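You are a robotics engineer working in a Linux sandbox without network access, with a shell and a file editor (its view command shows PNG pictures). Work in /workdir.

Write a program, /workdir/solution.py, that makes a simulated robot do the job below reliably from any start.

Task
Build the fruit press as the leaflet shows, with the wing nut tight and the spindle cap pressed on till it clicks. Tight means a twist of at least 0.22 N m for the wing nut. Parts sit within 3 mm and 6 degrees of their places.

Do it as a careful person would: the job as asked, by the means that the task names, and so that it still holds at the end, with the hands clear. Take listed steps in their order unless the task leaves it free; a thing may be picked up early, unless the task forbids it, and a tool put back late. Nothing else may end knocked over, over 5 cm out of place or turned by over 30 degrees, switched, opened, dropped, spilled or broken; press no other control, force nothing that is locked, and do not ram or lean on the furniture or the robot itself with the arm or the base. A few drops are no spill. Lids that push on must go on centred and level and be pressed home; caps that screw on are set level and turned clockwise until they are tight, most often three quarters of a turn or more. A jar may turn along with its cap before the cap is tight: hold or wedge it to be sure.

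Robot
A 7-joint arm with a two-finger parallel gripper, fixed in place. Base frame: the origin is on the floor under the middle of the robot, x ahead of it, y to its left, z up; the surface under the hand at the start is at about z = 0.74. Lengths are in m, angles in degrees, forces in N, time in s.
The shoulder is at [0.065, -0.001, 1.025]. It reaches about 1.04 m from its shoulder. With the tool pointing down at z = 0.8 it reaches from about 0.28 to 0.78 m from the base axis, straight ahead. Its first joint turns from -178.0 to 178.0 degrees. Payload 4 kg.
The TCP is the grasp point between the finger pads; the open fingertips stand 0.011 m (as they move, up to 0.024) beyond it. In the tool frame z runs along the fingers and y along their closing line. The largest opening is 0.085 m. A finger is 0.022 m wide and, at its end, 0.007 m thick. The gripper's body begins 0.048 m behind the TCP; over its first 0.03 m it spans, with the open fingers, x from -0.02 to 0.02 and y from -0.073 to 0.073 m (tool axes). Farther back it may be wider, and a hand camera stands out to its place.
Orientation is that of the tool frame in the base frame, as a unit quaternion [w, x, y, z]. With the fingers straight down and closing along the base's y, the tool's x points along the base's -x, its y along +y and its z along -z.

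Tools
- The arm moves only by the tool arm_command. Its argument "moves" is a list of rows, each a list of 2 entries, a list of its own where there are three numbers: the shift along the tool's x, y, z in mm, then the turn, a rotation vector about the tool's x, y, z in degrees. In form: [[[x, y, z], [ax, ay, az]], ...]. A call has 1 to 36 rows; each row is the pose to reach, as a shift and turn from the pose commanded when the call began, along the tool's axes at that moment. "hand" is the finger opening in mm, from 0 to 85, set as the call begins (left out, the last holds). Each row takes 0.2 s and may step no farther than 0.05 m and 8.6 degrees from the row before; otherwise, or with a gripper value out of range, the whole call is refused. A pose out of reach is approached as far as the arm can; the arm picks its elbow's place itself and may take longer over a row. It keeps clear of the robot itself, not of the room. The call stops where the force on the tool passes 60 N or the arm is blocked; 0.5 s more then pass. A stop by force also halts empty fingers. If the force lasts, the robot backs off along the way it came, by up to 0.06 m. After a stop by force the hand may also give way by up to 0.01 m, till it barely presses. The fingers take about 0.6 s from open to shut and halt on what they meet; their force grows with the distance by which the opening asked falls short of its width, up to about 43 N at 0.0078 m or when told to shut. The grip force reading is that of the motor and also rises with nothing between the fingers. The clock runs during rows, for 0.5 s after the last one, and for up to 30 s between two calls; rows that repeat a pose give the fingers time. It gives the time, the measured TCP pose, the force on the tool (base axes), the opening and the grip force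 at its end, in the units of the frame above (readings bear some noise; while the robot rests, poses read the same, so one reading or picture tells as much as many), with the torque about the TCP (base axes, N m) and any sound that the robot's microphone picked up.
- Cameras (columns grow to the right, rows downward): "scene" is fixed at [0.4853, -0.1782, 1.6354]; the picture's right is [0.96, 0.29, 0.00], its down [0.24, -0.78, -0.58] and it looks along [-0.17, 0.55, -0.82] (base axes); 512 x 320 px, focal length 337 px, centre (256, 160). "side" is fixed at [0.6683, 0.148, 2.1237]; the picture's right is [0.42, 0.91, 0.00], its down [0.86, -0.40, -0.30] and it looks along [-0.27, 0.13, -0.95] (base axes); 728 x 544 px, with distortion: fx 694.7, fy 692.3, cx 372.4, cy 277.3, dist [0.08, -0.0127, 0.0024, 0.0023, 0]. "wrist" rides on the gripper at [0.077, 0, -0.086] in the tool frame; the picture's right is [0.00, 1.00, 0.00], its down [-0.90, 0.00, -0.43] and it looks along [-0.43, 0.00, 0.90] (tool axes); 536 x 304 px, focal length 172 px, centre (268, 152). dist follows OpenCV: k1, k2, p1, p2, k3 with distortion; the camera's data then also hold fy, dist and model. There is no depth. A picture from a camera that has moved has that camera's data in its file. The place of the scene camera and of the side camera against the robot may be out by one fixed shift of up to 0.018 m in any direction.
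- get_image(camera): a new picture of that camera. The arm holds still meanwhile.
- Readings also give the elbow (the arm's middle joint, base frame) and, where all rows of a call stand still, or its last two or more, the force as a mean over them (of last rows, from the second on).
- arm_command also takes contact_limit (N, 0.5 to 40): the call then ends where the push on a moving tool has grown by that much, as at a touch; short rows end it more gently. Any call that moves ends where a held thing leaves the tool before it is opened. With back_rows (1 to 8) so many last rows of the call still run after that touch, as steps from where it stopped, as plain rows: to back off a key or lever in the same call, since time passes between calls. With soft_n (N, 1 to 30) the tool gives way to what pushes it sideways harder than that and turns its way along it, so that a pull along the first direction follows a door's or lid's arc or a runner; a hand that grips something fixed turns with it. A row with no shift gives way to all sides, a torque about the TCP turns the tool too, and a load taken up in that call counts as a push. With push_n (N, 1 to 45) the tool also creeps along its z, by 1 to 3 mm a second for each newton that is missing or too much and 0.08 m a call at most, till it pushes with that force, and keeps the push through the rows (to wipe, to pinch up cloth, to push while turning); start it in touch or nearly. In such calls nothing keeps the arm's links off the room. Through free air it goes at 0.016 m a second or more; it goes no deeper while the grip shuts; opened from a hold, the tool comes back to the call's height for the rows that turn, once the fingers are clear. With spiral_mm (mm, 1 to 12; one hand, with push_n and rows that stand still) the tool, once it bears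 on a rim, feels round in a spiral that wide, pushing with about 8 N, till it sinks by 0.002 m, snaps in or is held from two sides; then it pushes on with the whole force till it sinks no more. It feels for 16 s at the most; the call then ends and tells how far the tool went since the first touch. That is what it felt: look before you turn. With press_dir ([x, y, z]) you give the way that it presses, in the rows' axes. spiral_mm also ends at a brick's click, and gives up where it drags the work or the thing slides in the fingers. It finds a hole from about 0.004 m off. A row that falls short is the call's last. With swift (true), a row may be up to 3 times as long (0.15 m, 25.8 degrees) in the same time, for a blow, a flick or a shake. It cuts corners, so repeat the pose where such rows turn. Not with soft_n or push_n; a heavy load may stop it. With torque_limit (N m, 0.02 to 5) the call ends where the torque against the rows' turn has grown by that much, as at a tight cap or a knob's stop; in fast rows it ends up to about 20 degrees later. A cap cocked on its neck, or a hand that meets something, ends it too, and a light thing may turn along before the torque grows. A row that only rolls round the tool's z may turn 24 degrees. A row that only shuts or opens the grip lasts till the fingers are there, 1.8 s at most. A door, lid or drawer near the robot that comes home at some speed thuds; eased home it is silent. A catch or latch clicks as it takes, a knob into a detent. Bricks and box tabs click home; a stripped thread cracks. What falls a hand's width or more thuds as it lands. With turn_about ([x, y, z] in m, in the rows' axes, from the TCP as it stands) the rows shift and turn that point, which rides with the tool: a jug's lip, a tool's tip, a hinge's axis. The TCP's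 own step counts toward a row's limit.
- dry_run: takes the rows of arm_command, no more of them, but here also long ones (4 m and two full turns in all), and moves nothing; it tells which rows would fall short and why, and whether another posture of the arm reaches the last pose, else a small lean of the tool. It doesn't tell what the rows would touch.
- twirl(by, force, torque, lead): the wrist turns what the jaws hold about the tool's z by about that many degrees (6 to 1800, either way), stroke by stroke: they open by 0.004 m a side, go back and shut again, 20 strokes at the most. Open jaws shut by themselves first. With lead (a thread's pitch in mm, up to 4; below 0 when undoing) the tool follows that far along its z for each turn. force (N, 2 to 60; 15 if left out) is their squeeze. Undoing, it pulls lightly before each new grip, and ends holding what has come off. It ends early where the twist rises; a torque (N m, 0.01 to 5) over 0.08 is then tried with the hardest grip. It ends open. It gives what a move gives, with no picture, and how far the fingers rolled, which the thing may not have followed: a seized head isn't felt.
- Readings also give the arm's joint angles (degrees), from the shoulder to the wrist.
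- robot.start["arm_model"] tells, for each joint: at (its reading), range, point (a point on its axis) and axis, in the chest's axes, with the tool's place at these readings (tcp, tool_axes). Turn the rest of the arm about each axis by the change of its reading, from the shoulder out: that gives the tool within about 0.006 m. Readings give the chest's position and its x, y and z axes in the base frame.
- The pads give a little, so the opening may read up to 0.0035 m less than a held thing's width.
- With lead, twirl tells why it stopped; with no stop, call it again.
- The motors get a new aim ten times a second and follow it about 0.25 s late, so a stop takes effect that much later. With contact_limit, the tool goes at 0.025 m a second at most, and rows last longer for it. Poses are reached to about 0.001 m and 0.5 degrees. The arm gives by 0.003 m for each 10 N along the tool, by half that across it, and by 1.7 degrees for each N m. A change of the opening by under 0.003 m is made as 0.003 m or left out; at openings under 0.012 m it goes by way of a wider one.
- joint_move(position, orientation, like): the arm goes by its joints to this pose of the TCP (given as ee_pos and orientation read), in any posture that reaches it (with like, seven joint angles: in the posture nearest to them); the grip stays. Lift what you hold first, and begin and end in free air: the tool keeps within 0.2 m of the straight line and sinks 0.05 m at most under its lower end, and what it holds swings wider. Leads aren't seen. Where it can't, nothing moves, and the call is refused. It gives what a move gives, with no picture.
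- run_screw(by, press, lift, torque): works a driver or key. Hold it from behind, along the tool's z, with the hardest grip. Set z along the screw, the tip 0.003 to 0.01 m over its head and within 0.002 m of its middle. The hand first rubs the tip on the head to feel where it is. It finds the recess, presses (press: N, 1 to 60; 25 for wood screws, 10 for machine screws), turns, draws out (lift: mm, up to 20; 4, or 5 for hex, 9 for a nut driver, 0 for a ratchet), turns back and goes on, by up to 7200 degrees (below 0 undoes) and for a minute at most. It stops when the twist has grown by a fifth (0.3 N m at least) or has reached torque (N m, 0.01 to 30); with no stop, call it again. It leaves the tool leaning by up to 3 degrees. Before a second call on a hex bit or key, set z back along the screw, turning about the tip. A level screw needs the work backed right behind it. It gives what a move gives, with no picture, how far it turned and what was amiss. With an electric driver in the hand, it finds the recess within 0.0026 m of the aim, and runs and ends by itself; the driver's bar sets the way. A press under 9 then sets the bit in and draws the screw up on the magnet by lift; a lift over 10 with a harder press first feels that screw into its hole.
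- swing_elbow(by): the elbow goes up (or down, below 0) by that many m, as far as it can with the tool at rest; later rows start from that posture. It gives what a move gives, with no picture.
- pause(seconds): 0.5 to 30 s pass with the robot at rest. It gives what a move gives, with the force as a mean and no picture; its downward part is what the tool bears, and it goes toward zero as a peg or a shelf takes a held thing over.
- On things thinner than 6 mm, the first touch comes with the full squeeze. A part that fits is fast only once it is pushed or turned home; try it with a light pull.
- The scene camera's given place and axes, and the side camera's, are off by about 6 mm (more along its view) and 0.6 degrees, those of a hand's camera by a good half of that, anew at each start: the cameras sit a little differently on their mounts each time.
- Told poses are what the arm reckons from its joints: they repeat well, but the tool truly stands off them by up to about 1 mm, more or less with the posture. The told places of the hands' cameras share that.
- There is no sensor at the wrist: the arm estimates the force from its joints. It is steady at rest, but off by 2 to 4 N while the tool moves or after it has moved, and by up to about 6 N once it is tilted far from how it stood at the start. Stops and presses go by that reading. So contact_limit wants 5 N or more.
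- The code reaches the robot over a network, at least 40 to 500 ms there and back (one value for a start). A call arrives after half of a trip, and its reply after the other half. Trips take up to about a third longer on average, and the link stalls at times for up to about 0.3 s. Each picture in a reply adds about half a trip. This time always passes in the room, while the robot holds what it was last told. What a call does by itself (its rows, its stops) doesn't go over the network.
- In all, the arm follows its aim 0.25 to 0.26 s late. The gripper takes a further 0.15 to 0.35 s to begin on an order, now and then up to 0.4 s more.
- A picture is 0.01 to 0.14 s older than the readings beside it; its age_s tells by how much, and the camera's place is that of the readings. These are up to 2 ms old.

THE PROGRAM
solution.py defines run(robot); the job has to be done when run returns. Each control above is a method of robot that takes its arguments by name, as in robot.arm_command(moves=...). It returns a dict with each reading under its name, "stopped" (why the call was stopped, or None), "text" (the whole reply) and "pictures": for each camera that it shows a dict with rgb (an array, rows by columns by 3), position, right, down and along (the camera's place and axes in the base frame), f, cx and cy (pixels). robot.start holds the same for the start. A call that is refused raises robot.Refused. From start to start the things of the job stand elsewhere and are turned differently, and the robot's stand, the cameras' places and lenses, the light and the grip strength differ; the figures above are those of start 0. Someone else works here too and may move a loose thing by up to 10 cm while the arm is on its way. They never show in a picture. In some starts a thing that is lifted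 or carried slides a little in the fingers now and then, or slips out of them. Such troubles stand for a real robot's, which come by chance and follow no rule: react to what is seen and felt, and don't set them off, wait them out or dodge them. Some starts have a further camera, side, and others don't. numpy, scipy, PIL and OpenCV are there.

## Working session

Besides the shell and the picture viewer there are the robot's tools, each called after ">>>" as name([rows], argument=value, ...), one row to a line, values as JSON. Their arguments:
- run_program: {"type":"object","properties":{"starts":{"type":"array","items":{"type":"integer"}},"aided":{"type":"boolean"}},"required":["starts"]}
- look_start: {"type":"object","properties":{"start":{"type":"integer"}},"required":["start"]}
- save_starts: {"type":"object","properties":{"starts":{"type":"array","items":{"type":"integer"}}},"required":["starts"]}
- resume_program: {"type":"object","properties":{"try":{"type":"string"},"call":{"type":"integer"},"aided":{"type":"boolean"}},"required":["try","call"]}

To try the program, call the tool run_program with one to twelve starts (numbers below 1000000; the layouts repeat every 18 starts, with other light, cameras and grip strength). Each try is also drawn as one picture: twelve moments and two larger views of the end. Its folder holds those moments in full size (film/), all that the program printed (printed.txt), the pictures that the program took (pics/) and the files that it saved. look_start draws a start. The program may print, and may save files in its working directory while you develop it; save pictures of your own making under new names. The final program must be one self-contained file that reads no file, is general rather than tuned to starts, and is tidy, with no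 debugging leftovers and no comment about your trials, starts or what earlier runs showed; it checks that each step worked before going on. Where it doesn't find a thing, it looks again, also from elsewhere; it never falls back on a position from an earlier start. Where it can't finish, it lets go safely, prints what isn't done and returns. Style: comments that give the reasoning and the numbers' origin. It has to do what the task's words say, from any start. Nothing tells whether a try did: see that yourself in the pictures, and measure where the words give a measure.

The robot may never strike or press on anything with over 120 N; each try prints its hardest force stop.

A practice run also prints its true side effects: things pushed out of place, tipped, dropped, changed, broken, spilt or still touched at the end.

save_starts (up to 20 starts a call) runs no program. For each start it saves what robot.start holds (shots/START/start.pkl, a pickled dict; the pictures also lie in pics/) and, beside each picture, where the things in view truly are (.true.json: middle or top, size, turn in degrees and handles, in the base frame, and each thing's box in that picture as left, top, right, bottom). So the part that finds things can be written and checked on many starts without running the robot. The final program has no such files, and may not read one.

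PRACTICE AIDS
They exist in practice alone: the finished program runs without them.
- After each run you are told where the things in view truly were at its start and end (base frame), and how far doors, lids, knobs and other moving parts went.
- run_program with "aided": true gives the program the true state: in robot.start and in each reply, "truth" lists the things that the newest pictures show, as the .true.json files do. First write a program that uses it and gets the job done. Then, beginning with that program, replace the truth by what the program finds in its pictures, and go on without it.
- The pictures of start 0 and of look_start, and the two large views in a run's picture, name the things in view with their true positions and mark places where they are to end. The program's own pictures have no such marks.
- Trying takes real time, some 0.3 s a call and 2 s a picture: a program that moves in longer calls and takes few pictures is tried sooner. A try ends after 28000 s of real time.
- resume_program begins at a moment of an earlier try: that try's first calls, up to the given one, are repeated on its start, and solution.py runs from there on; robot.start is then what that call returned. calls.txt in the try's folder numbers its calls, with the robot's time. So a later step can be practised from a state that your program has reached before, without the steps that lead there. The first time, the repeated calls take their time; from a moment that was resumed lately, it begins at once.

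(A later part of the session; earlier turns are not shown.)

View /workdir/v/side0.png

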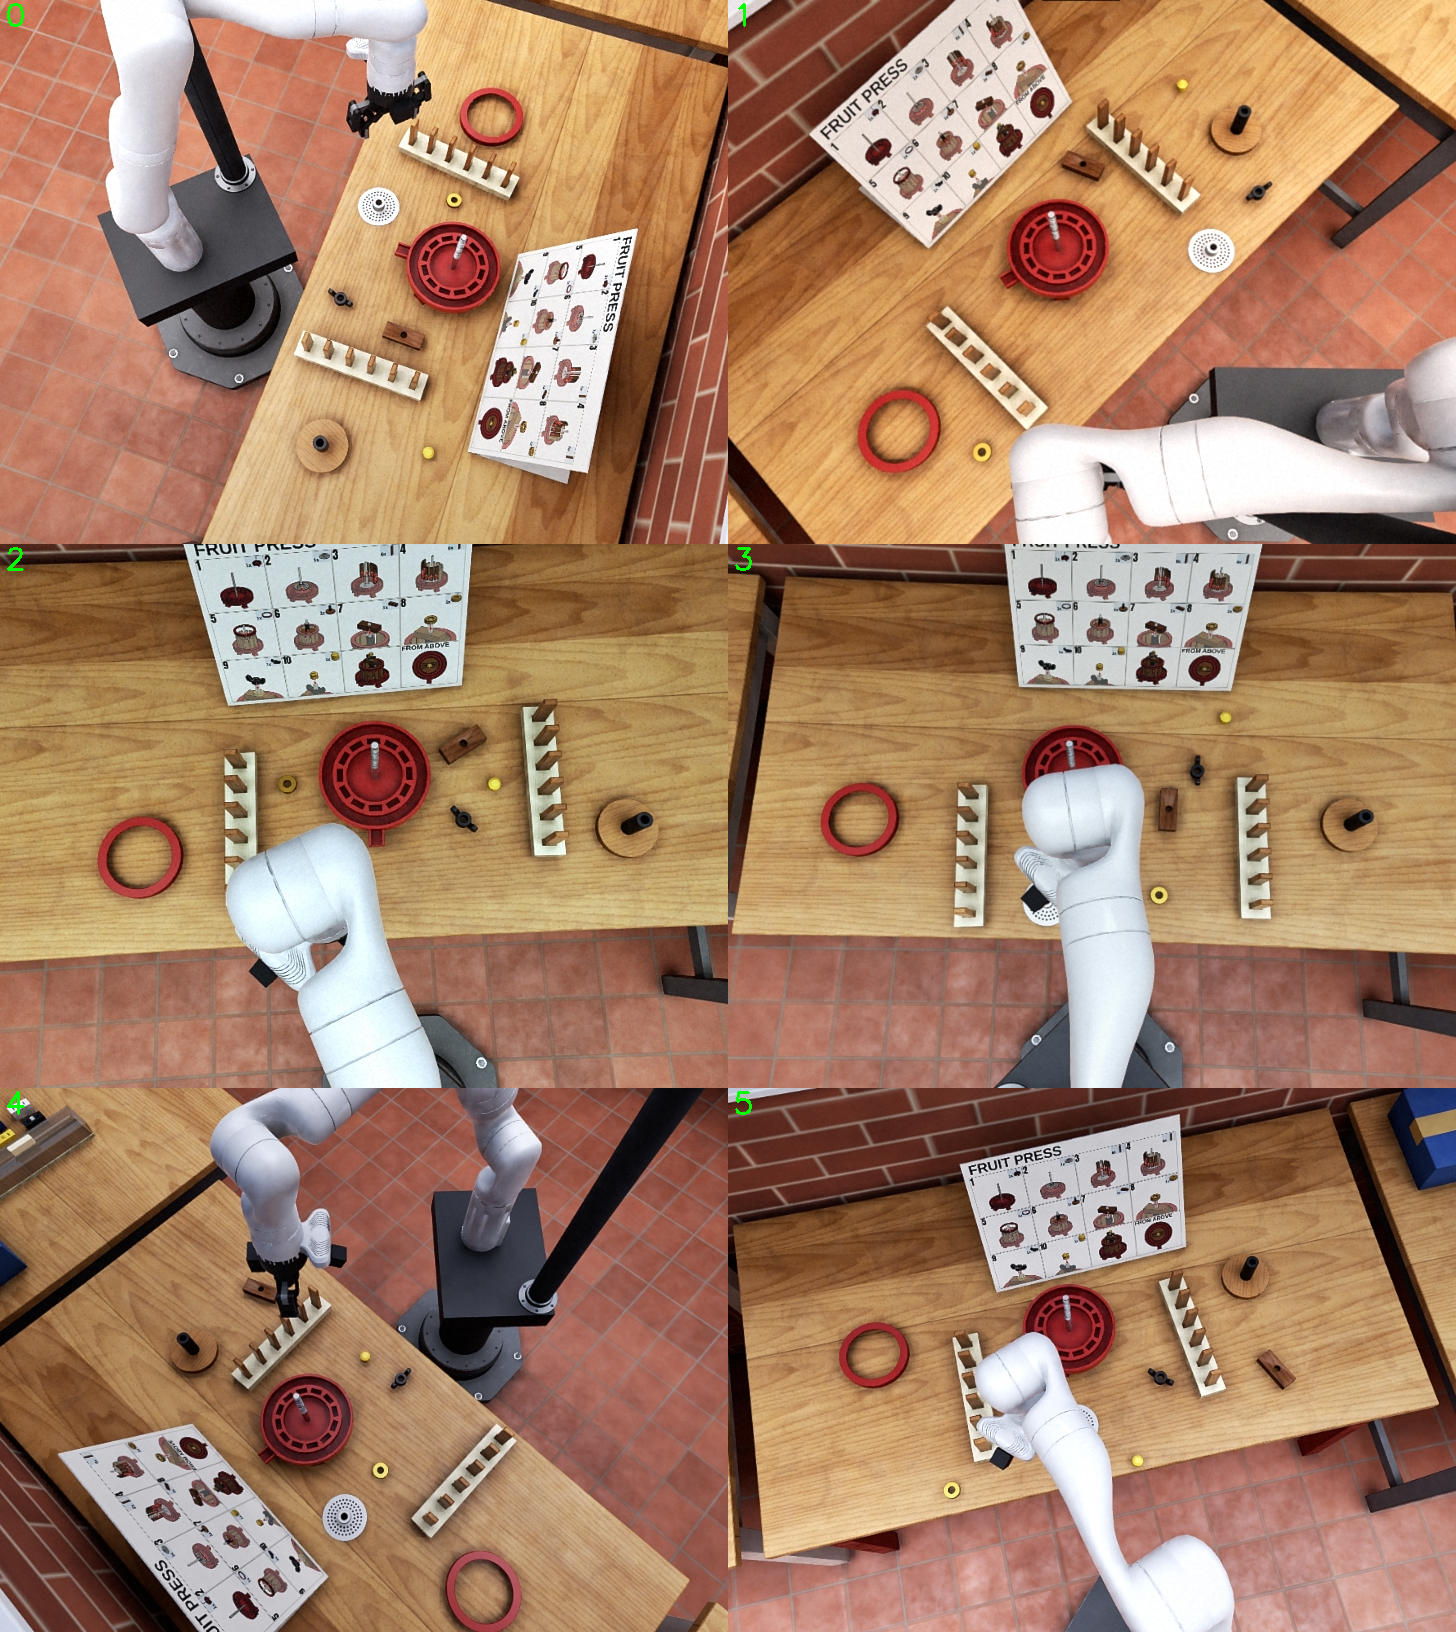

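View /workdir/v/side1.png

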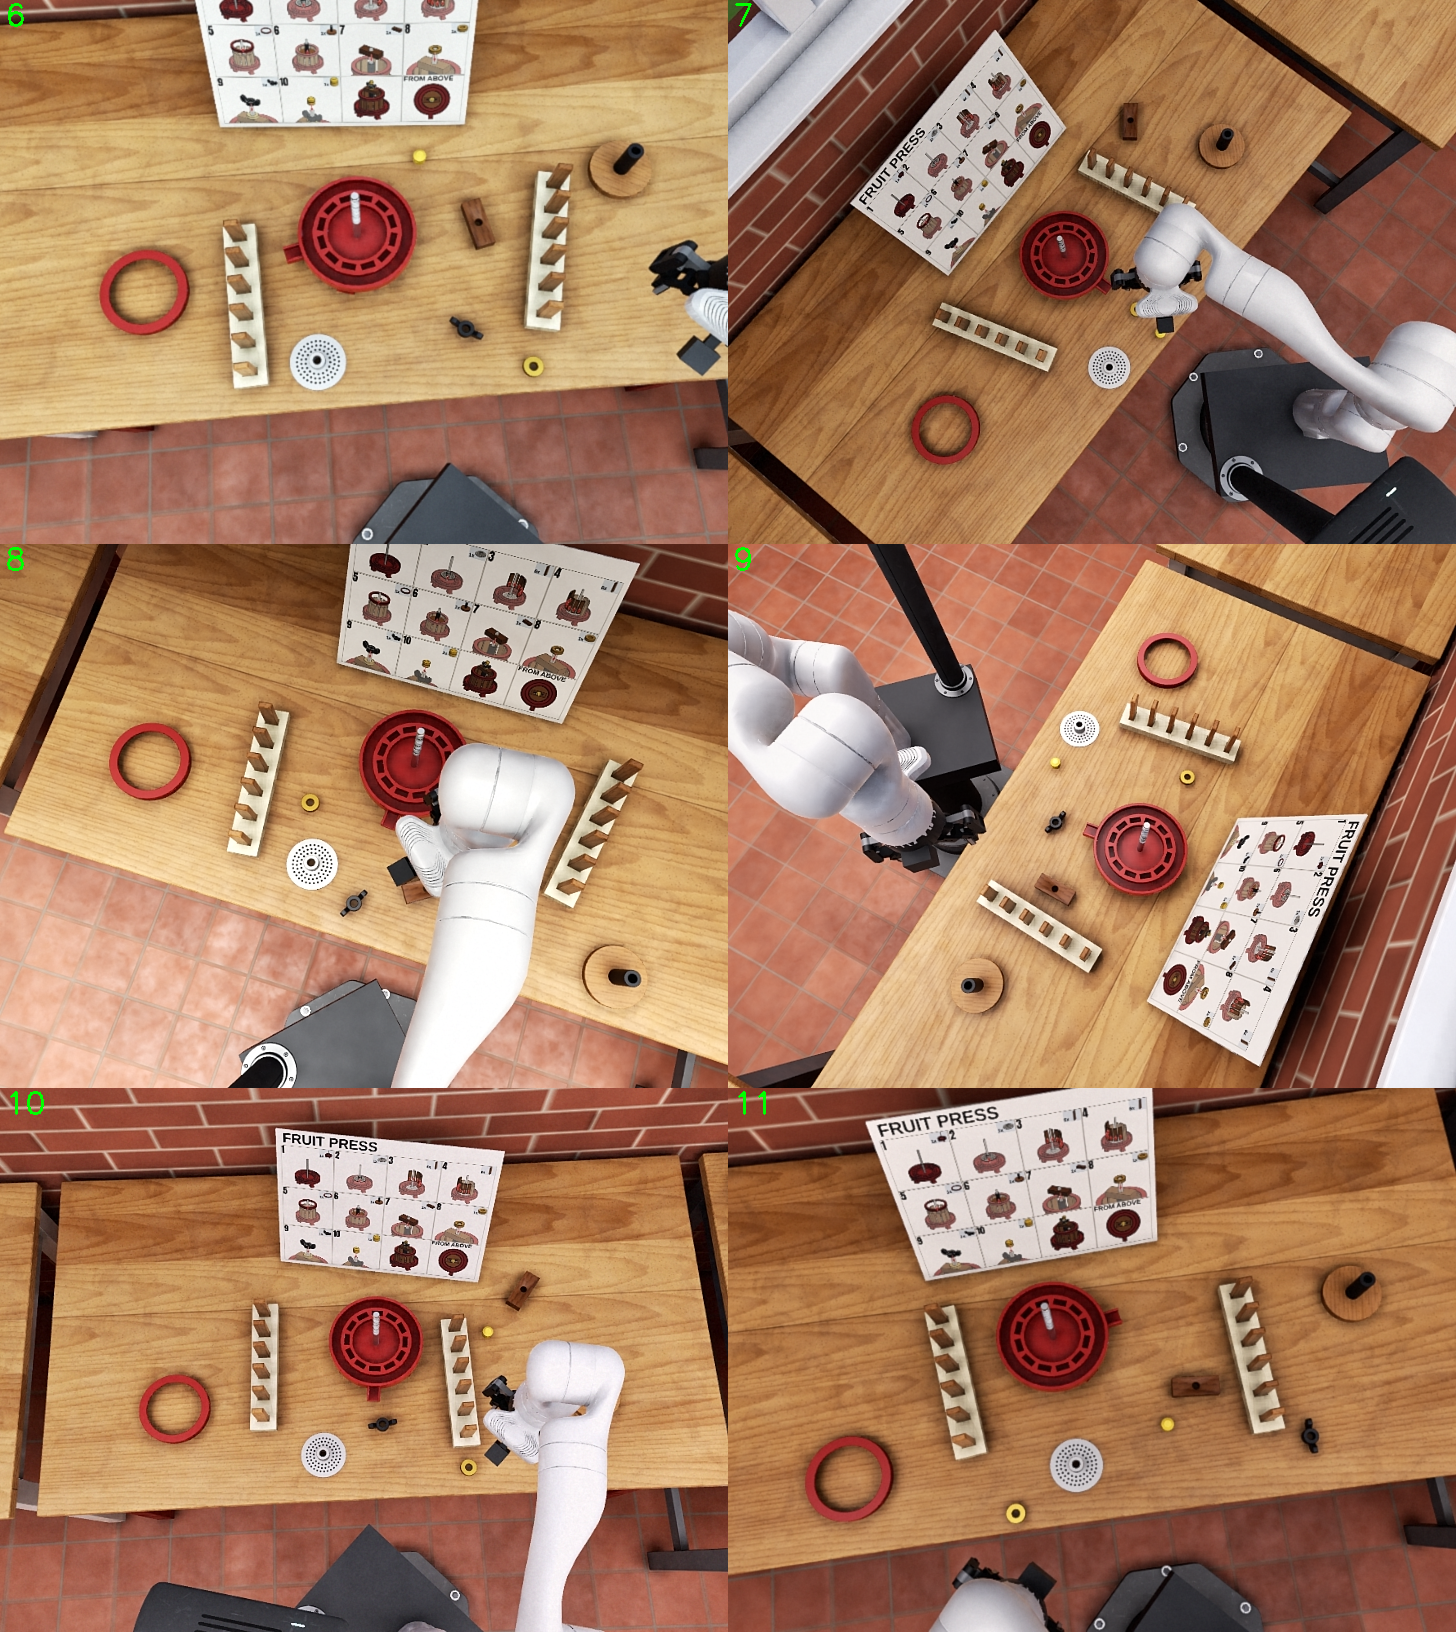

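View /workdir/v/side2.png

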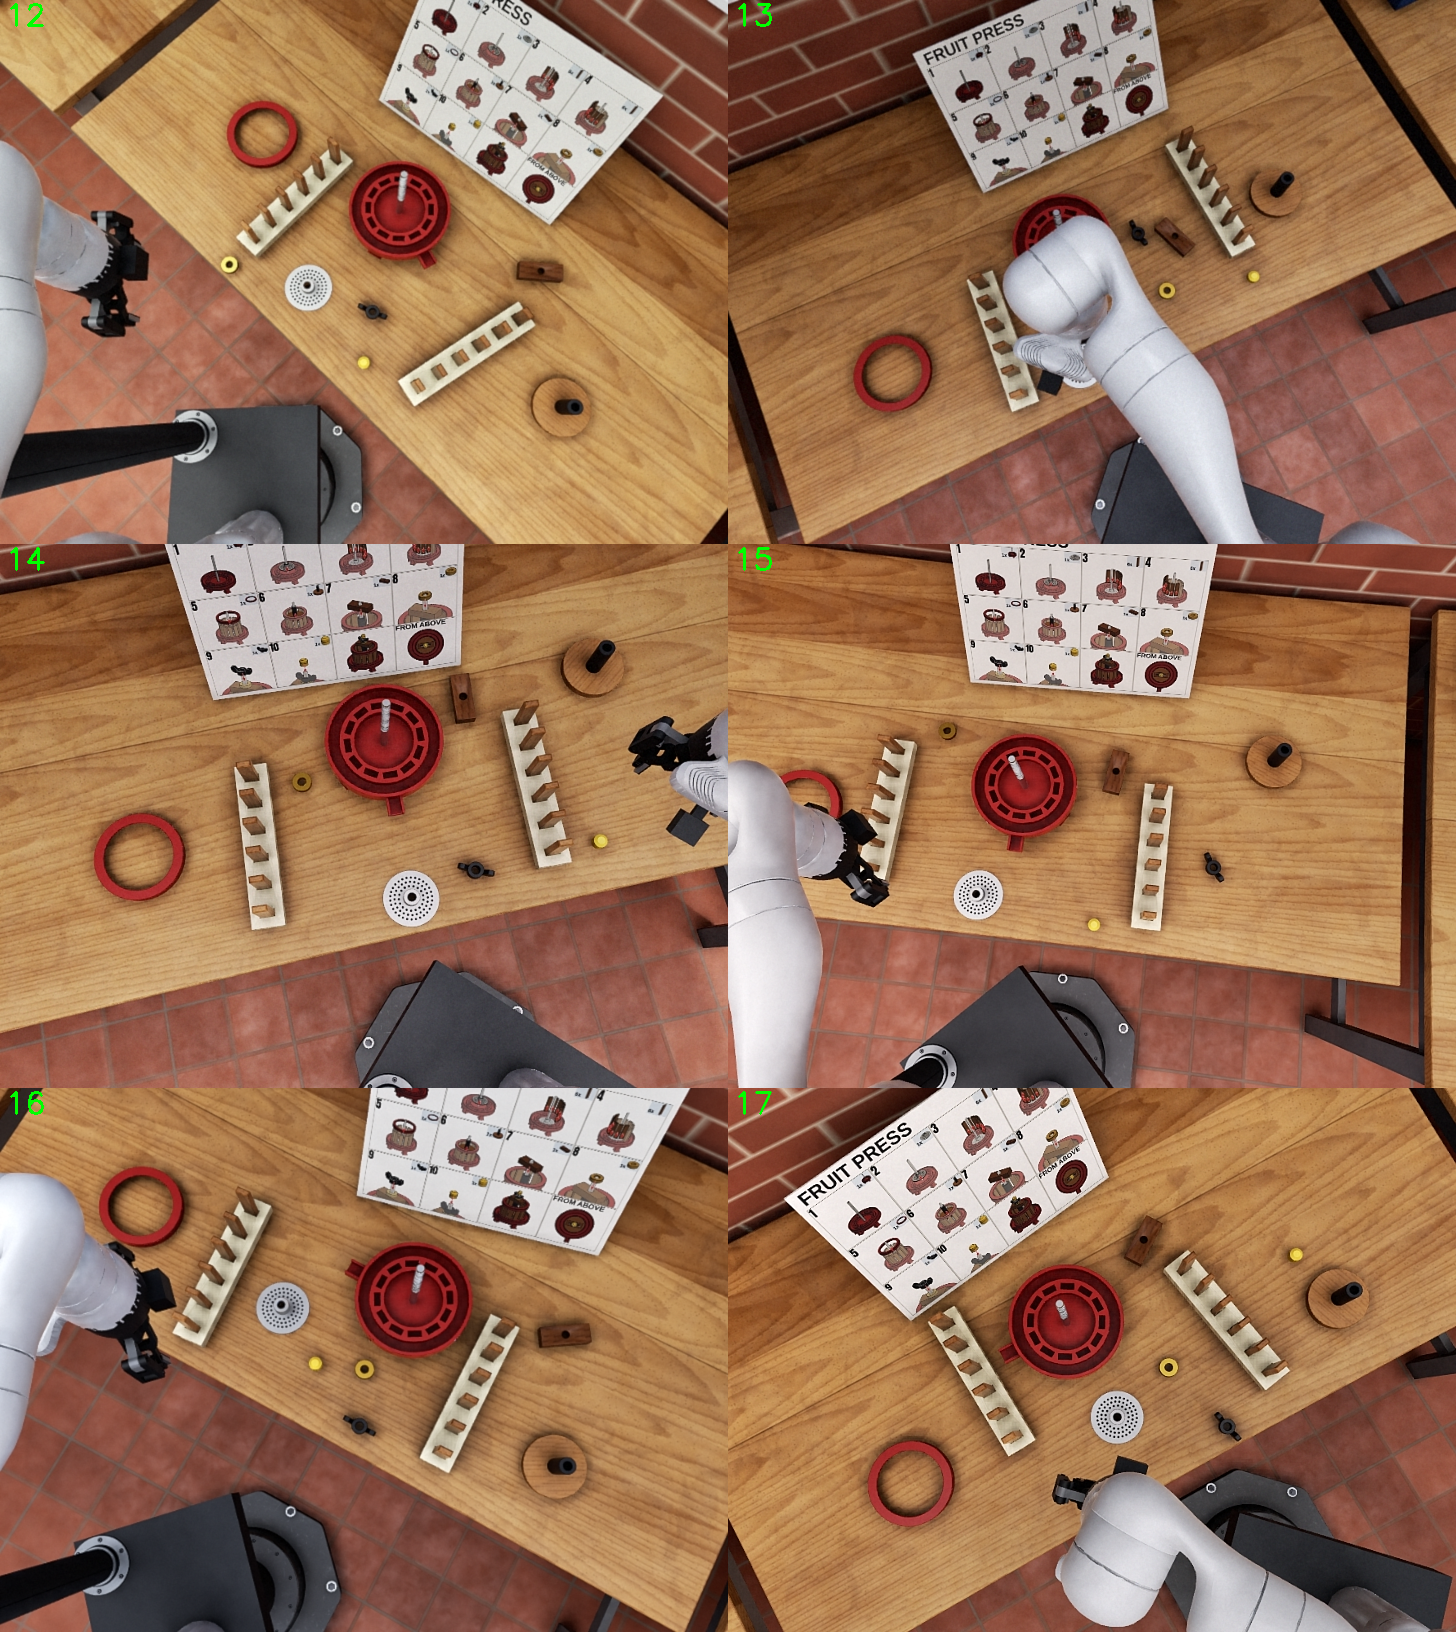

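View /workdir/v/scene0.png

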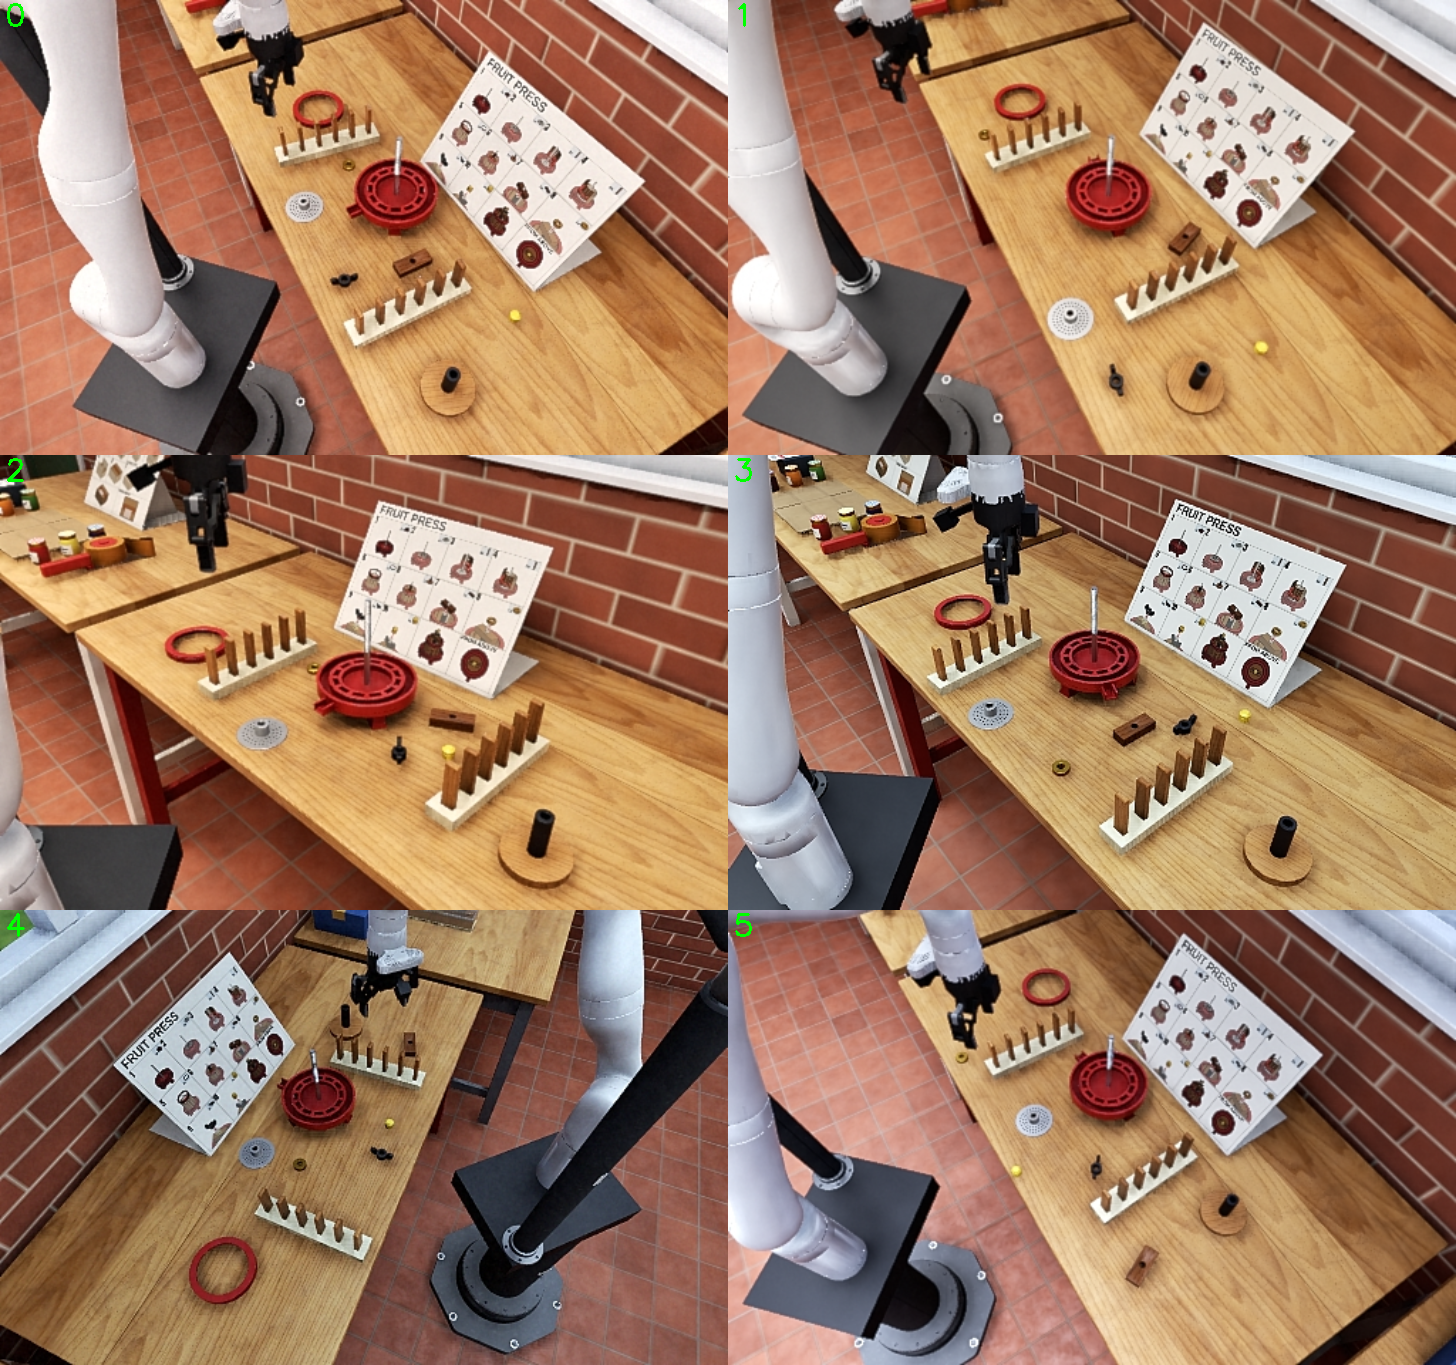

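```bash
cd /workdir; python3 -c "
import json,pickle,numpy as np
for i in range(18):
    s=pickle.load(open(f'shots/{i}/start.pkl','rb'))
    th={}
    st=[]
    for c in ['side','scene','wrist']:
        for t in json.load(open(f'shots/{i}/pics/000_{c}.true.json'))['things']:
            if t['name']=='oak stave':
                if t['centre'] not in st: st.append(t['centre'])
            else: th[t['name']]=t
    print(i,s['ee_pos'],s['orientation'],s['joint angles'],s['chest position'],'f',s['pictures']['wrist']['f'],s['pictures']['scene']['f'], s['pictures']['scene']['position'])
    print('    ',' '.join(f\"{k.split()[-1]}:r{np.hypot(*t['centre'][:2]):.2f},a{np.degrees(np.arctan2(t['centre'][1],t['centre'][0])):.0f},y{t['yaw']:.0f}\" for k,t in th.items()), 'staves r',round(min(np.hypot(*c[:2]) for c in st),2),round(max(np.hypot(*c[:2]) for c in st),2),len(st), th['press stand']['foot_top_z'],th['press stand']['size'])
    for k,t in th.items():
        if k not in ('press stand','drain disc','pressing plate','basket hoop','pressing block','thrust collar'): print('      ',t)
"
```

```text
0 [0.1236, 0.4433, 1.0448] [0.0, 0.0, 1.0, 0.001] [81.4, 19.5, -0.3, 82.9, 0.1, 77.6, 98.3] [0.0001, -0.0, 1.0249] f 172.4 337.0 [ 0.4853 -0.1782  1.6354]
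     stand:r0.59,a55,y-45 disc:r0.44,a71,y-35 plate:r0.56,a11,y-156 hoop:r0.74,a85,y-133 block:r0.55,a39,y-136 collar:r0.61,a70,y-10 staves r 0.44 0.72 10 [0.74, 0.955] [0.188, 0.214, 0.215]
1 [-0.0085, 0.4599, 1.0203] [0.0, -0.001, 1.0, 0.0] [95.2, 22.8, -4.6, 82.7, 1.8, 74.5, 80.1] [0.0001, 0.0, 1.0248] f 172.4 346.4 [ 0.5415 -0.1843  1.6225]
     stand:r0.63,a54,y-147 disc:r0.44,a29,y68 plate:r0.66,a13,y-100 hoop:r0.78,a86,y52 block:r0.73,a39,y67 collar:r0.63,a89,y130 staves r 0.56 0.77 10 [0.74, 0.955] [0.188, 0.214, 0.215]
2 [0.2257, 0.4005, 1.0878] [0.0, -0.001, 1.0, 0.0] [67.5, 16.6, 0.2, 78.9, -0.1, 84.4, 112.8] [0.0001, 0.0001, 1.0247] f 172.4 411.1 [ 0.4239 -0.3796  1.3898]
     stand:r0.68,a50,y-46 disc:r0.50,a59,y148 plate:r0.69,a13,y-28 hoop:r0.74,a84,y110 block:r0.75,a37,y-15 collar:r0.72,a62,y16 staves r 0.58 0.82 10 [0.74, 0.955] [0.188, 0.214, 0.215]
3 [0.2988, 0.3496, 1.0582] [0.0, 0.0, 1.0, 0.0] [54.6, 15.9, -1.1, 85.4, 0.3, 78.7, 124.2] [0.0003, 0.0001, 1.0248] f 172.4 395.7 [ 0.4913 -0.4079  1.485 ]
     stand:r0.66,a50,y21 disc:r0.45,a60,y-50 plate:r0.74,a8,y146 hoop:r0.74,a84,y87 block:r0.62,a35,y43 collar:r0.46,a34,y-76 staves r 0.48 0.71 10 [0.74, 0.955] [0.188, 0.214, 0.215]
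4 [0.4644, 0.2825, 1.0273] [0.0, 0.0, 1.0, 0.0] [27.1, 26.9, -12.5, 75.5, 5.8, 78.2, 140.5] [0.0001, -0.0001, 1.025] f 172.4 311.2 [-0.229   0.625   1.6908]
     stand:r0.66,a44,y131 disc:r0.76,a59,y-62 plate:r0.78,a22,y-121 hoop:r0.80,a80,y-34 block:r0.60,a14,y-24 collar:r0.64,a60,y9 staves r 0.51 0.7 10 [0.74, 0.955] [0.188, 0.214, 0.215]
5 [0.2629, 0.4203, 1.0349] [0.001, 0.001, 1.0, 0.0] [62.5, 22.4, -2.4, 80.4, 1.0, 77.1, 115.0] [-0.0001, -0.0, 1.0249] f 172.4 326.9 [ 0.6136 -0.1169  1.7048]
     stand:r0.72,a47,y-129 disc:r0.53,a50,y-19 plate:r0.85,a19,y-156 hoop:r0.88,a74,y-118 block:r0.67,a11,y-110 collar:r0.56,a79,y-8 staves r 0.57 0.8 10 [0.74, 0.955] [0.188, 0.214, 0.215]
6 [0.4362, 0.1442, 1.1059] [0.0, 0.0, 1.0, -0.001] [-23.0, 24.3, -68.0, 80.0, 22.5, 90.4, 137.1] [0.0001, 0.0001, 1.0248] f 172.4 327.3 [-0.437   0.6585  1.5247]
     stand:r0.65,a60,y-122 disc:r0.50,a73,y-73 plate:r0.78,a23,y105 hoop:r0.76,a86,y79 block:r0.65,a41,y-123 collar:r0.42,a30,y-136 staves r 0.54 0.73 10 [0.74, 0.955] [0.188, 0.214, 0.215]
7 [0.3232, 0.3266, 1.0548] [0.0, 0.0, 1.0, 0.0] [51.0, 15.5, 0.1, 86.7, 0.0, 77.8, 129.0] [-0.0001, 0.0001, 1.0249] f 172.4 300.5 [-0.3441  0.6155  1.5535]
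     stand:r0.64,a48,y-44 disc:r0.46,a65,y-41 plate:r0.66,a10,y3 hoop:r0.77,a82,y-158 block:r0.79,a23,y172 collar:r0.46,a48,y88 staves r 0.6 0.82 10 [0.74, 0.955] [0.188, 0.214, 0.215]
8 [0.3311, 0.3187, 1.0465] [0.0, 0.0, 1.0, -0.001] [49.6, 15.6, 0.2, 88.0, 0.0, 76.4, 130.6] [0.0002, -0.0, 1.0249] f 172.4 346.7 [ 0.5647 -0.3642  1.4041]
     stand:r0.62,a53,y-50 disc:r0.47,a71,y-39 plate:r0.51,a5,y143 hoop:r0.73,a91,y-12 block:r0.44,a45,y-12 collar:r0.57,a69,y38 staves r 0.53 0.77 10 [0.74, 0.955] [0.188, 0.214, 0.215]
9 [0.4389, 0.1368, 1.0983] [0.0, 0.0, 1.0, 0.0] [-24.4, 24.3, -67.8, 81.3, 22.4, 89.1, 138.1] [0.0001, 0.0001, 1.0247] f 172.4 323.2 [-0.2073  0.4264  1.7098]
     stand:r0.63,a44,y-38 disc:r0.44,a71,y-47 plate:r0.62,a7,y69 hoop:r0.66,a87,y37 block:r0.55,a29,y44 collar:r0.69,a62,y-33 staves r 0.52 0.77 10 [0.74, 0.955] [0.188, 0.214, 0.215]
10 [0.4187, 0.1318, 1.0776] [0.0, 0.001, 1.0, 0.0] [-22.2, 17.1, -56.3, 88.4, 14.3, 82.1, 145.0] [0.0001, -0.0, 1.0248] f 172.4 301.5 [-0.4082  0.5966  1.4777]
     stand:r0.61,a46,y-50 disc:r0.42,a62,y-39 plate:r0.66,a5,y-43 hoop:r0.66,a84,y-88 block:r0.79,a22,y9 collar:r0.40,a21,y33 staves r 0.5 0.74 10 [0.74, 0.955] [0.188, 0.214, 0.215]
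11 [0.0286, 0.3753, 1.0848] [0.0, 0.0, 1.0, 0.0] [94.1, 9.0, -0.5, 89.4, 0.0, 81.6, 85.4] [-0.0001, 0.0001, 1.0247] f 172.4 391.8 [ 0.4597 -0.1973  1.6465]
     stand:r0.70,a59,y55 disc:r0.49,a66,y-38 plate:r0.77,a19,y-144 hoop:r0.73,a93,y-126 block:r0.57,a40,y-50 collar:r0.48,a80,y-149 staves r 0.56 0.83 10 [0.74, 0.955] [0.188, 0.214, 0.215]
12 [-0.044, 0.374, 1.0716] [0.0, 0.0, 1.0, 0.001] [82.4, 12.8, -29.1, 88.9, 6.4, 79.8, 68.0] [0.0, -0.0, 1.0248] f 172.4 334.6 [-0.4489  0.7158  1.4235]
     stand:r0.64,a60,y27 disc:r0.46,a71,y-54 plate:r0.63,a19,y137 hoop:r0.75,a86,y-64 block:r0.73,a38,y-6 collar:r0.48,a90,y-25 staves r 0.46 0.71 10 [0.74, 0.955] [0.188, 0.214, 0.215]
13 [0.2875, 0.3597, 1.0604] [0.0, 0.0, 1.0, 0.0] [56.3, 16.2, -1.7, 84.7, 0.5, 79.2, 122.0] [0.0001, -0.0001, 1.0248] f 172.4 439.6 [ 0.5914 -0.4232  1.921 ]
     stand:r0.64,a45,y-55 disc:r0.44,a54,y-42 plate:r0.72,a9,y129 hoop:r0.69,a79,y-62 block:r0.62,a26,y-116 collar:r0.51,a29,y-121 staves r 0.47 0.8 10 [0.74, 0.955] [0.188, 0.214, 0.215]
14 [0.4455, 0.1141, 1.1069] [0.0, -0.001, 1.0, 0.0] [-28.8, 25.4, -71.3, 80.0, 24.0, 91.2, 140.0] [-0.0002, -0.0, 1.0247] f 172.4 439.5 [-0.5929  0.757   1.8367]
     stand:r0.61,a49,y-48 disc:r0.37,a53,y20 plate:r0.76,a19,y172 hoop:r0.70,a86,y-40 block:r0.68,a36,y39 collar:r0.62,a62,y103 staves r 0.47 0.67 10 [0.74, 0.955] [0.188, 0.214, 0.215]
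15 [0.1176, 0.4443, 1.0434] [0.0, -0.003, 1.0, 0.001] [82.5, 19.5, 0.2, 83.0, 0.0, 77.3, 97.9] [0.0001, 0.0, 1.0249] f 172.4 439.6 [ 0.5663 -0.7217  1.6501]
     stand:r0.58,a51,y-46 disc:r0.41,a63,y55 plate:r0.79,a16,y-67 hoop:r0.69,a88,y-60 block:r0.65,a36,y-143 collar:r0.72,a64,y-143 staves r 0.46 0.7 10 [0.74, 0.955] [0.188, 0.214, 0.215]
16 [0.1914, 0.4183, 1.0774] [-0.001, 0.001, 1.0, 0.0] [72.8, 17.5, 0.8, 79.7, -0.3, 82.8, 107.8] [-0.0, -0.0001, 1.0248] f 172.4 439.6 [ 0.6196 -0.3631  1.9327]
     stand:r0.68,a40,y-135 disc:r0.59,a57,y-35 plate:r0.68,a9,y164 hoop:r0.74,a79,y32 block:r0.81,a22,y168 collar:r0.55,a39,y-63 staves r 0.52 0.74 10 [0.74, 0.955] [0.188, 0.214, 0.215]
17 [0.1608, 0.431, 1.0597] [0.0, -0.001, 1.0, 0.0] [73.0, 18.6, -5.2, 81.5, 1.7, 79.9, 101.8] [-0.0, -0.0, 1.025] f 172.4 439.6 [ 0.8435 -0.3436  1.7611]
     stand:r0.69,a57,y-135 disc:r0.52,a60,y-52 plate:r0.57,a15,y63 hoop:r0.75,a85,y73 block:r0.75,a41,y169 collar:r0.53,a47,y173 staves r 0.51 0.84 10 [0.74, 0.955] [0.188, 0.214, 0.215]
```

```bash
cd /workdir; mkdir -p dev; cat > dev/base.py <<'EOF'
import numpy as np, cv2, pickle, json, time
from scipy.spatial.transform import Rotation as Rot

def quat_R(q):
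    return Rot.from_quat([q[1], q[2], q[3], q[0]]).as_matrix()
def R_quat(R):
    x,y,z,w = Rot.from_matrix(R).as_quat()
    return [float(w),float(x),float(y),float(z)]
def rz(a):
    c,s=np.cos(np.radians(a)),np.sin(np.radians(a))
    return np.array([[c,-s,0],[s,c,0],[0,0,1.]])
DOWN=np.array([[-1.,0,0],[0,1,0],[0,0,-1]])
def down(yaw,pitch=0):
    # yaw: heading (camera looks outward along it); pitch>0 tilts fingers toward heading
    return rz(yaw)@Rot.from_euler('y',-pitch,degrees=True).as_matrix()@DOWN

class Cam:
    def __init__(s,p):
        s.rgb=p.get('rgb'); s.pos=np.array(p['position'],float)
        s.R=np.array([p['right'],p['down'],p['along']],float)
        s.fx=p['f']; s.fy=p.get('fy',p['f']); s.cx=p['cx']; s.cy=p['cy']
        s.dist=np.array(p.get('dist',[0]*5),float)
    def project(s,P):
        q=(np.asarray(P,float)-s.pos)@s.R.T
        x=q[...,0]/q[...,2]; y=q[...,1]/q[...,2]
        if s.dist.any():
            k1,k2,p1,p2,k3=s.dist; r2=x*x+y*y; g=1+r2*(k1+r2*(k2+r2*k3))
            x,y=x*g+2*p1*x*y+p2*(r2+2*x*x), y*g+p1*(r2+2*y*y)+2*p2*x*y
        return np.stack([s.fx*x+s.cx,s.fy*y+s.cy],-1)
    def ray(s,uv):
        uv=np.asarray(uv,float)
        x=(uv[...,0]-s.cx)/s.fx; y=(uv[...,1]-s.cy)/s.fy
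        if s.dist.any():
            x0,y0=x.copy(),y.copy(); k1,k2,p1,p2,k3=s.dist
            for _ in range(8):
                r2=x*x+y*y; g=1+r2*(k1+r2*(k2+r2*k3))
                x,y=(x0-2*p1*x*y-p2*(r2+2*x*x))/g,(y0-p1*(r2+2*y*y)-2*p2*x*y)/g
        return np.stack([x,y,np.ones_like(x)],-1)@s.R
    def on_z(s,uv,z):
        d=s.ray(uv); return s.pos+d*((z-s.pos[2])/d[...,2])[...,None]
def triang(obs):
    A=np.zeros((3,3)); b=np.zeros(3)
    for c,uv in obs:
        d=c.ray(uv); d=d/np.linalg.norm(d); M=np.eye(3)-np.outer(d,d); A+=M; b+=M@c.pos
    return np.linalg.solve(A,b)

class Arm:
    def __init__(s,robot):
        s.robot=robot; s.r=robot.start
        s.p=np.array(s.r['ee_pos'],float); s.R=quat_R(s.r['orientation'])
    def meas(s):
        return np.array(s.r['ee_pos'],float),quat_R(s.r['orientation'])
    def rows(s,poses):
        return [[(1000*s.R.T@(p-s.p)).tolist(), Rot.from_matrix(s.R.T@R).as_rotvec(degrees=True).tolist()] for p,R in poses]
    def path(s,p,R,step=0.04,turn=8.0,p0=None,R0=None):
        p0=s.p if p0 is None else p0; R0=s.R if R0 is None else R0
        rv=Rot.from_matrix(R0.T@R).as_rotvec()
        n=max(1,int(np.ceil(max(np.linalg.norm(p-p0)/step,np.degrees(np.linalg.norm(rv))/turn))))
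        return [(p0+(p-p0)*k/n,R0@Rot.from_rotvec(rv*k/n).as_matrix()) for k in range(1,n+1)]
    def run(s,poses,**kw):
        for i in range(0,len(poses),20):
            ch=poses[i:i+20]
            s.r=s.robot.arm_command(moves=s.rows(ch),**kw)
            if s.r['stopped'] or any(k in kw for k in('push_n','soft_n')):
                s.p,s.R=s.meas()
                if s.r['stopped']: return s.r
            else: s.p,s.R=ch[-1]
        return s.r
    def go(s,p,R=None,step=0.04,hold=0,**kw):
        p=np.array(p,float); R=s.R if R is None else R
        return s.run(s.path(p,R,step)+[(p,R)]*hold,**kw)
    def pic(s,cam='wrist'):
        r=s.robot.get_image(camera=cam)
        return r['pictures'][cam]
EOF
python3 -c "
import sys; sys.path.insert(0,'dev')
from base import *
s=pickle.load(open('shots/0/start.pkl','rb'))
a=Cam(s['pictures']['side']); b=Cam(s['pictures']['scene'])
k=512/728
for u,v in [((638,230),(489,52)),((588,472),(644,181)),((470,452),(534,289)),((519,254),(421,160))]:
    print(triang([(a,np.array(u,float)),(b,np.array(v)*k)]))
print(a.on_z([340,297],0.75),a.on_z([428,452],0.75))
"
```

```text
[0.47279995 0.72050743 1.04550088]
[0.76952995 0.45279186 1.03908482]
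[0.67089122 0.3436246  0.80437562]
[0.37800248 0.60589498 0.81508756]
[0.2842986  0.25321823 0.75      ] [0.63642008 0.27967007 0.75      ]
```

```bash
cd /workdir; cat > dev/e1.py <<'EOF'
def run(robot):
    a=Arm(robot)
    print(robot.start.get('truth'))
    C=np.array([0.573,0.531,0.926]); rt=np.array([0.742,-0.67,0]); up=np.array([0.35,0.405,0.845]); n=np.cross(rt,up)
    print(n)
    camoff=np.array([0.077,0,-0.086])
    a.go([0.35,0.35,1.12],down(48,0),hand=85)
    for u,v,d,pit in [(0,0.0,0.25,32),(-0.11,0.06,0.165,32),(0,0.06,0.165,32),(0.11,0.06,0.165,32),(0.11,-0.03,0.165,25),(0.11,-0.07,0.165,15),(0.0,-0.03,0.165,20),(-0.1,-0.0,0.165,20)]:
        R=down(48,pit); al=R@np.array([-0.43,0,0.9])
        c=C+u*rt+v*up-al*d
        p=c-R@camoff
        print(p,(p-C)@n)
        r=a.go(p,R,hold=1)
        print(r['text']); print(r.keys(), list(r['pictures']))
        a.pic()
    a.go([0.35,0.35,1.12],down(48,0))
    for name,P in dict(nut=[0.284,0.253,0.83],cap=[0.636,0.28,0.83],block=[0.426,0.34,0.89],disc=[0.146,0.418,0.83],collar=[0.205,0.57,0.89],hoop=[0.061,0.736,0.86],plate=[0.551,0.105,0.88],stand=[0.337,0.479,1.0]).items():
        yaw=np.degrees(np.arctan2(P[1],P[0]))
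        a.go([a.p[0],a.p[1],1.03])
        a.go([P[0],P[1],1.03],down(yaw))
        r=a.go(P,down(yaw),hold=1)
        p=robot.get_image(camera='wrist')
        print(name,r['ee_pos'],r['stopped'])
        for t in p['truth']['things'] if isinstance(p['truth'],dict) else p['truth']:
            if 'stave' not in t['name']: print('   ',t)
EOF
cat dev/base.py dev/e1.py > solution.py
```

```text
(no output)
```

>>> run_program(starts=[0], aided=true)

```text
start 0: the program ran to its end; ended at 82 s after 50 calls; force stops 0; side effects: none; picture: runs/002_start0/film.png
truly, at the start (base frame, m): press stand middle [0.337, 0.479, 0.847], turned -45.0 degrees; drain disc middle [0.146, 0.418, 0.752], turned -35.0 degrees; pressing plate middle [0.551, 0.105, 0.782], turned -156.0 degrees; basket hoop middle [0.061, 0.736, 0.748], turned -133.0 degrees; pressing block middle [0.426, 0.34, 0.75], turned -136.0 degrees; thrust collar middle [0.205, 0.57, 0.745], turned -10.0 degrees; oak stave middle [0.22, 0.682, 0.793], turned -53.0 degrees; oak stave middle [0.491, 0.283, 0.793], turned -45.0 degrees; oak stave middle [0.115, 0.602, 0.793], turned -53.0 degrees; oak stave middle [0.397, 0.19, 0.793], turned -45.0 degrees; oak stave middle [0.522, 0.314, 0.793], turned -45.0 degrees; oak stave middle [0.15, 0.629, 0.793], turned -53.0 degrees; oak stave middle [0.428, 0.221, 0.793], turned -45.0 degrees; oak stave middle [0.045, 0.549, 0.793], turned -53.0 degrees; oak stave middle [0.185, 0.656, 0.793], turned -53.0 degrees; oak stave middle [0.459, 0.252, 0.793], turned -45.0 degrees
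truly, at the end (base frame, m): press stand middle [0.337, 0.479, 0.847], turned -45.0 degrees; drain disc middle [0.134, 0.502, 0.752], turned -35.0 degrees; pressing plate middle [0.551, 0.105, 0.782], turned -156.0 degrees; basket hoop middle [0.061, 0.736, 0.748], turned -133.0 degrees; pressing block middle [0.426, 0.34, 0.75], turned -136.0 degrees; thrust collar middle [0.205, 0.57, 0.745], turned -10.0 degrees; oak stave middle [0.22, 0.682, 0.793], turned -53.0 degrees; oak stave middle [0.491, 0.283, 0.793], turned -45.0 degrees; oak stave middle [0.115, 0.602, 0.793], turned -53.0 degrees; oak stave middle [0.397, 0.19, 0.793], turned -45.0 degrees; oak stave middle [0.522, 0.314, 0.793], turned -45.0 degrees; oak stave middle [0.15, 0.629, 0.793], turned -53.0 degrees; oak stave middle [0.428, 0.221, 0.793], turned -45.0 degrees; oak stave middle [0.045, 0.549, 0.793], turned -53.0 degrees; oak stave middle [0.185, 0.656, 0.793], turned -53.0 degrees; oak stave middle [0.459, 0.252, 0.793], turned -45.0 degrees
, 0.502, 0.752], 'size': [0.09, 0.09, 0.024], 'yaw': -35.0, 'tilt': 0, 'foot_top_z': [0.74, 0.764]}
    {'name': 'pressing plate', 'centre': [0.551, 0.105, 0.782], 'size': [0.1, 0.1, 0.085], 'yaw': -156.0, 'tilt': 0, 'foot_top_z': [0.74, 0.825]}
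    {'name': 'basket hoop', 'centre': [0.061, 0.736, 0.748], 'size': [0.138, 0.138, 0.017], 'yaw': -133.0, 'tilt': 0, 'foot_top_z': [0.74, 0.757]}
    {'name': 'pressing block', 'centre': [0.426, 0.34, 0.75], 'size': [0.08, 0.032, 0.02], 'yaw': -136.0, 'tilt': 0, 'foot_top_z': [0.74, 0.76]}
    {'name': 'thrust collar', 'centre': [0.205, 0.57, 0.745], 'size': [0.032, 0.032, 0.01], 'yaw': -10.0, 'tilt': 0, 'foot_top_z': [0.74, 0.75]}
plate [0.5384, -0.0223, 0.8792] None
    {'name': 'press stand', 'centre': [0.337, 0.479, 0.847], 'size': [0.188, 0.214, 0.215], 'yaw': -45.0, 'tilt': 0, 'foot_top_z': [0.74, 0.955]}
    {'name': 'drain disc', 'centre': [0.134, 0.502, 0.752], 'size': [0.09, 0.09, 0.024], 'yaw': -35.0, 'tilt': 0, 'foot_top_z': [0.74, 0.764]}
    {'name': 'pressing plate', 'centre': [0.551, 0.105, 0.782], 'size': [0.1, 0.1, 0.085], 'yaw': -156.0, 'tilt': 0, 'foot_top_z': [0.74, 0.825]}
    {'name': 'basket hoop', 'centre': [0.061, 0.736, 0.748], 'size': [0.138, 0.138, 0.017], 'yaw': -133.0, 'tilt': 0, 'foot_top_z': [0.74, 0.757]}
    {'name': 'pressing block', 'centre': [0.426, 0.34, 0.75], 'size': [0.08, 0.032, 0.02], 'yaw': -136.0, 'tilt': 0, 'foot_top_z': [0.74, 0.76]}
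    {'name': 'thrust collar', 'centre': [0.205, 0.57, 0.745], 'size': [0.032, 0.032, 0.01], 'yaw': -10.0, 'tilt': 0, 'foot_top_z': [0.74, 0.75]}
stand [0.3696, 0.3743, 0.9995] None
    {'name': 'press stand', 'centre': [0.337, 0.479, 0.847], 'size': [0.188, 0.214, 0.215], 'yaw': -45.0, 'tilt': 0, 'foot_top_z': [0.74, 0.955]}
    {'name': 'drain disc', 'centre': [0.134, 0.502, 0.752], 'size': [0.09, 0.09, 0.024], 'yaw': -35.0, 'tilt': 0, 'foot_top_z': [0.74, 0.764]}
    {'name': 'pressing plate', 'centre': [0.551, 0.105, 0.782], 'size': [0.1, 0.1, 0.085], 'yaw': -156.0, 'tilt': 0, 'foot_top_z': [0.74, 0.825]}
    {'name': 'basket hoop', 'centre': [0.061, 0.736, 0.748], 'size': [0.138, 0.138, 0.017], 'yaw': -133.0, 'tilt': 0, 'foot_top_z': [0.74, 0.757]}
    {'name': 'pressing block', 'centre': [0.426, 0.34, 0.75], 'size': [0.08, 0.032, 0.02], 'yaw': -136.0, 'tilt': 0, 'foot_top_z': [0.74, 0.76]}
    {'name': 'thrust collar', 'centre': [0.205, 0.57, 0.745], 'size': [0.032, 0.032, 0.01], 'yaw': -10.0, 'tilt': 0, 'foot_top_z': [0.74, 0.75]}
```

```bash
cd /workdir; ls runs/002_start0 runs/002_start0/pics | head -80; grep -v "^    {" runs/002_start0/printed.txt | cut -c1-260 | sed -n '2,20p;$p'; grep -E "^(nut|cap|block|disc|collar|hoop|plate|stand)" runs/002_start0/printed.txt; cut -c1-200 runs/002_start0/calls.txt | tail -22
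```

```text
runs/002_start0:
calls.txt
film
film.png
pics
printed.txt
solution.py

runs/002_start0/pics:
000_scene.json
000_scene.png
000_side.json
000_side.png
000_wrist.json
000_wrist.png
004_wrist.json
004_wrist.png
006_wrist.json
006_wrist.png
008_wrist.json
008_wrist.png
011_wrist.json
011_wrist.png
013_wrist.json
013_wrist.png
015_wrist.json
015_wrist.png
018_wrist.json
018_wrist.png
020_wrist.json
020_wrist.png
026_wrist.json
026_wrist.png
031_wrist.json
031_wrist.png
037_wrist.json
037_wrist.png
042_wrist.json
042_wrist.png
047_wrist.json
047_wrist.png
052_wrist.json
052_wrist.png
058_wrist.json
058_wrist.png
063_wrist.json
063_wrist.png
[-0.56615 -0.62699  0.53501]
[0.50640528 0.45703907 1.02771615] 0.13849451782327016
t: 5.7
ee_pos: [0.5067, 0.4566, 1.0281]
orientation: [0.252, -0.391, 0.878, 0.111]
ft_force: [-0.6, -0.2, 0.4]
ft_torque: [-0.02, 0.0, -0.11]
finger_gap: 0.0851
grasp_force: 0.1
joint angles: [29.2, 27.9, -24.2, 84.9, 17.8, 38.2, 169.4]
elbow: [0.233, 0.0901, 1.3979]
joints allow a turn about the tool's z of: [360.0, -30.0]
chest position: [0.0001, -0.0, 1.0249]
chest axes: [[1.0, 0.0, 0.0], [0.0, 1.0, 0.0], [0.0, 0.0, 1.0]]
dict_keys(['stopped', 'text', 't', 'ee_pos', 'orientation', 'ft_force', 'ft_torque', 'finger_gap', 'grasp_force', 'joint angles', 'elbow', "joints allow a turn about the tool's z of", 'chest position', 'chest axes', 'truth', 'pictures']) []
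[0.49365153 0.60819992 1.03290902] 0.053716950861173146
t: 8.0
ee_pos: [0.4942, 0.6081, 1.0332]
orientation: [0.252, -0.391, 0.878, 0.112]
stand [0.3696, 0.3743, 0.9995] None
nut [0.2835, 0.2528, 0.83] None
cap [0.6368, 0.2795, 0.83] None
block [0.4264, 0.339, 0.8903] None
disc [0.1472, 0.4179, 0.8302] None
collar [0.2058, 0.5699, 0.8903] None
hoop [0.1253, 0.6613, 0.8605] None
plate [0.5384, -0.0223, 0.8792] None
stand [0.3696, 0.3743, 0.9995] None
29 41.3 s arm_command
30 41.6 s get_image
31 44.0 s arm_command
32 47.1 s arm_command
33 49.2 s arm_command
34 49.5 s get_image
35 51.7 s arm_command
36 54.2 s arm_command
37 55.9 s arm_command
38 56.2 s get_image
39 58.6 s arm_command
40 61.4 s arm_command
41 63.6 s arm_command
42 63.9 s get_image
43 66.7 s arm_command
44 72.8 s arm_command
45 75.4 s arm_command
46 75.7 s get_image
47 77.5 s arm_command
48 80.6 s arm_command
49 81.8 s arm_command
50 82.0 s get_image
```

```bash
cd /workdir; python3 -c "
import cv2, numpy as np
fs=['004','006','008','011','013','015','018','020']
ims=[cv2.resize(cv2.imread(f'runs/002_start0/pics/{f}_wrist.png')[::-1,::-1][:, 68:468],None,fx=2,fy=2,interpolation=cv2.INTER_CUBIC) for f in fs]
cv2.imwrite('v/a.png',np.vstack([np.hstack(ims[0:2]),np.hstack(ims[2:4])]))
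cv2.imwrite('v/b.png',np.vstack([np.hstack(ims[4:6]),np.hstack(ims[6:8])]))
"
```

```text
(no output)
```

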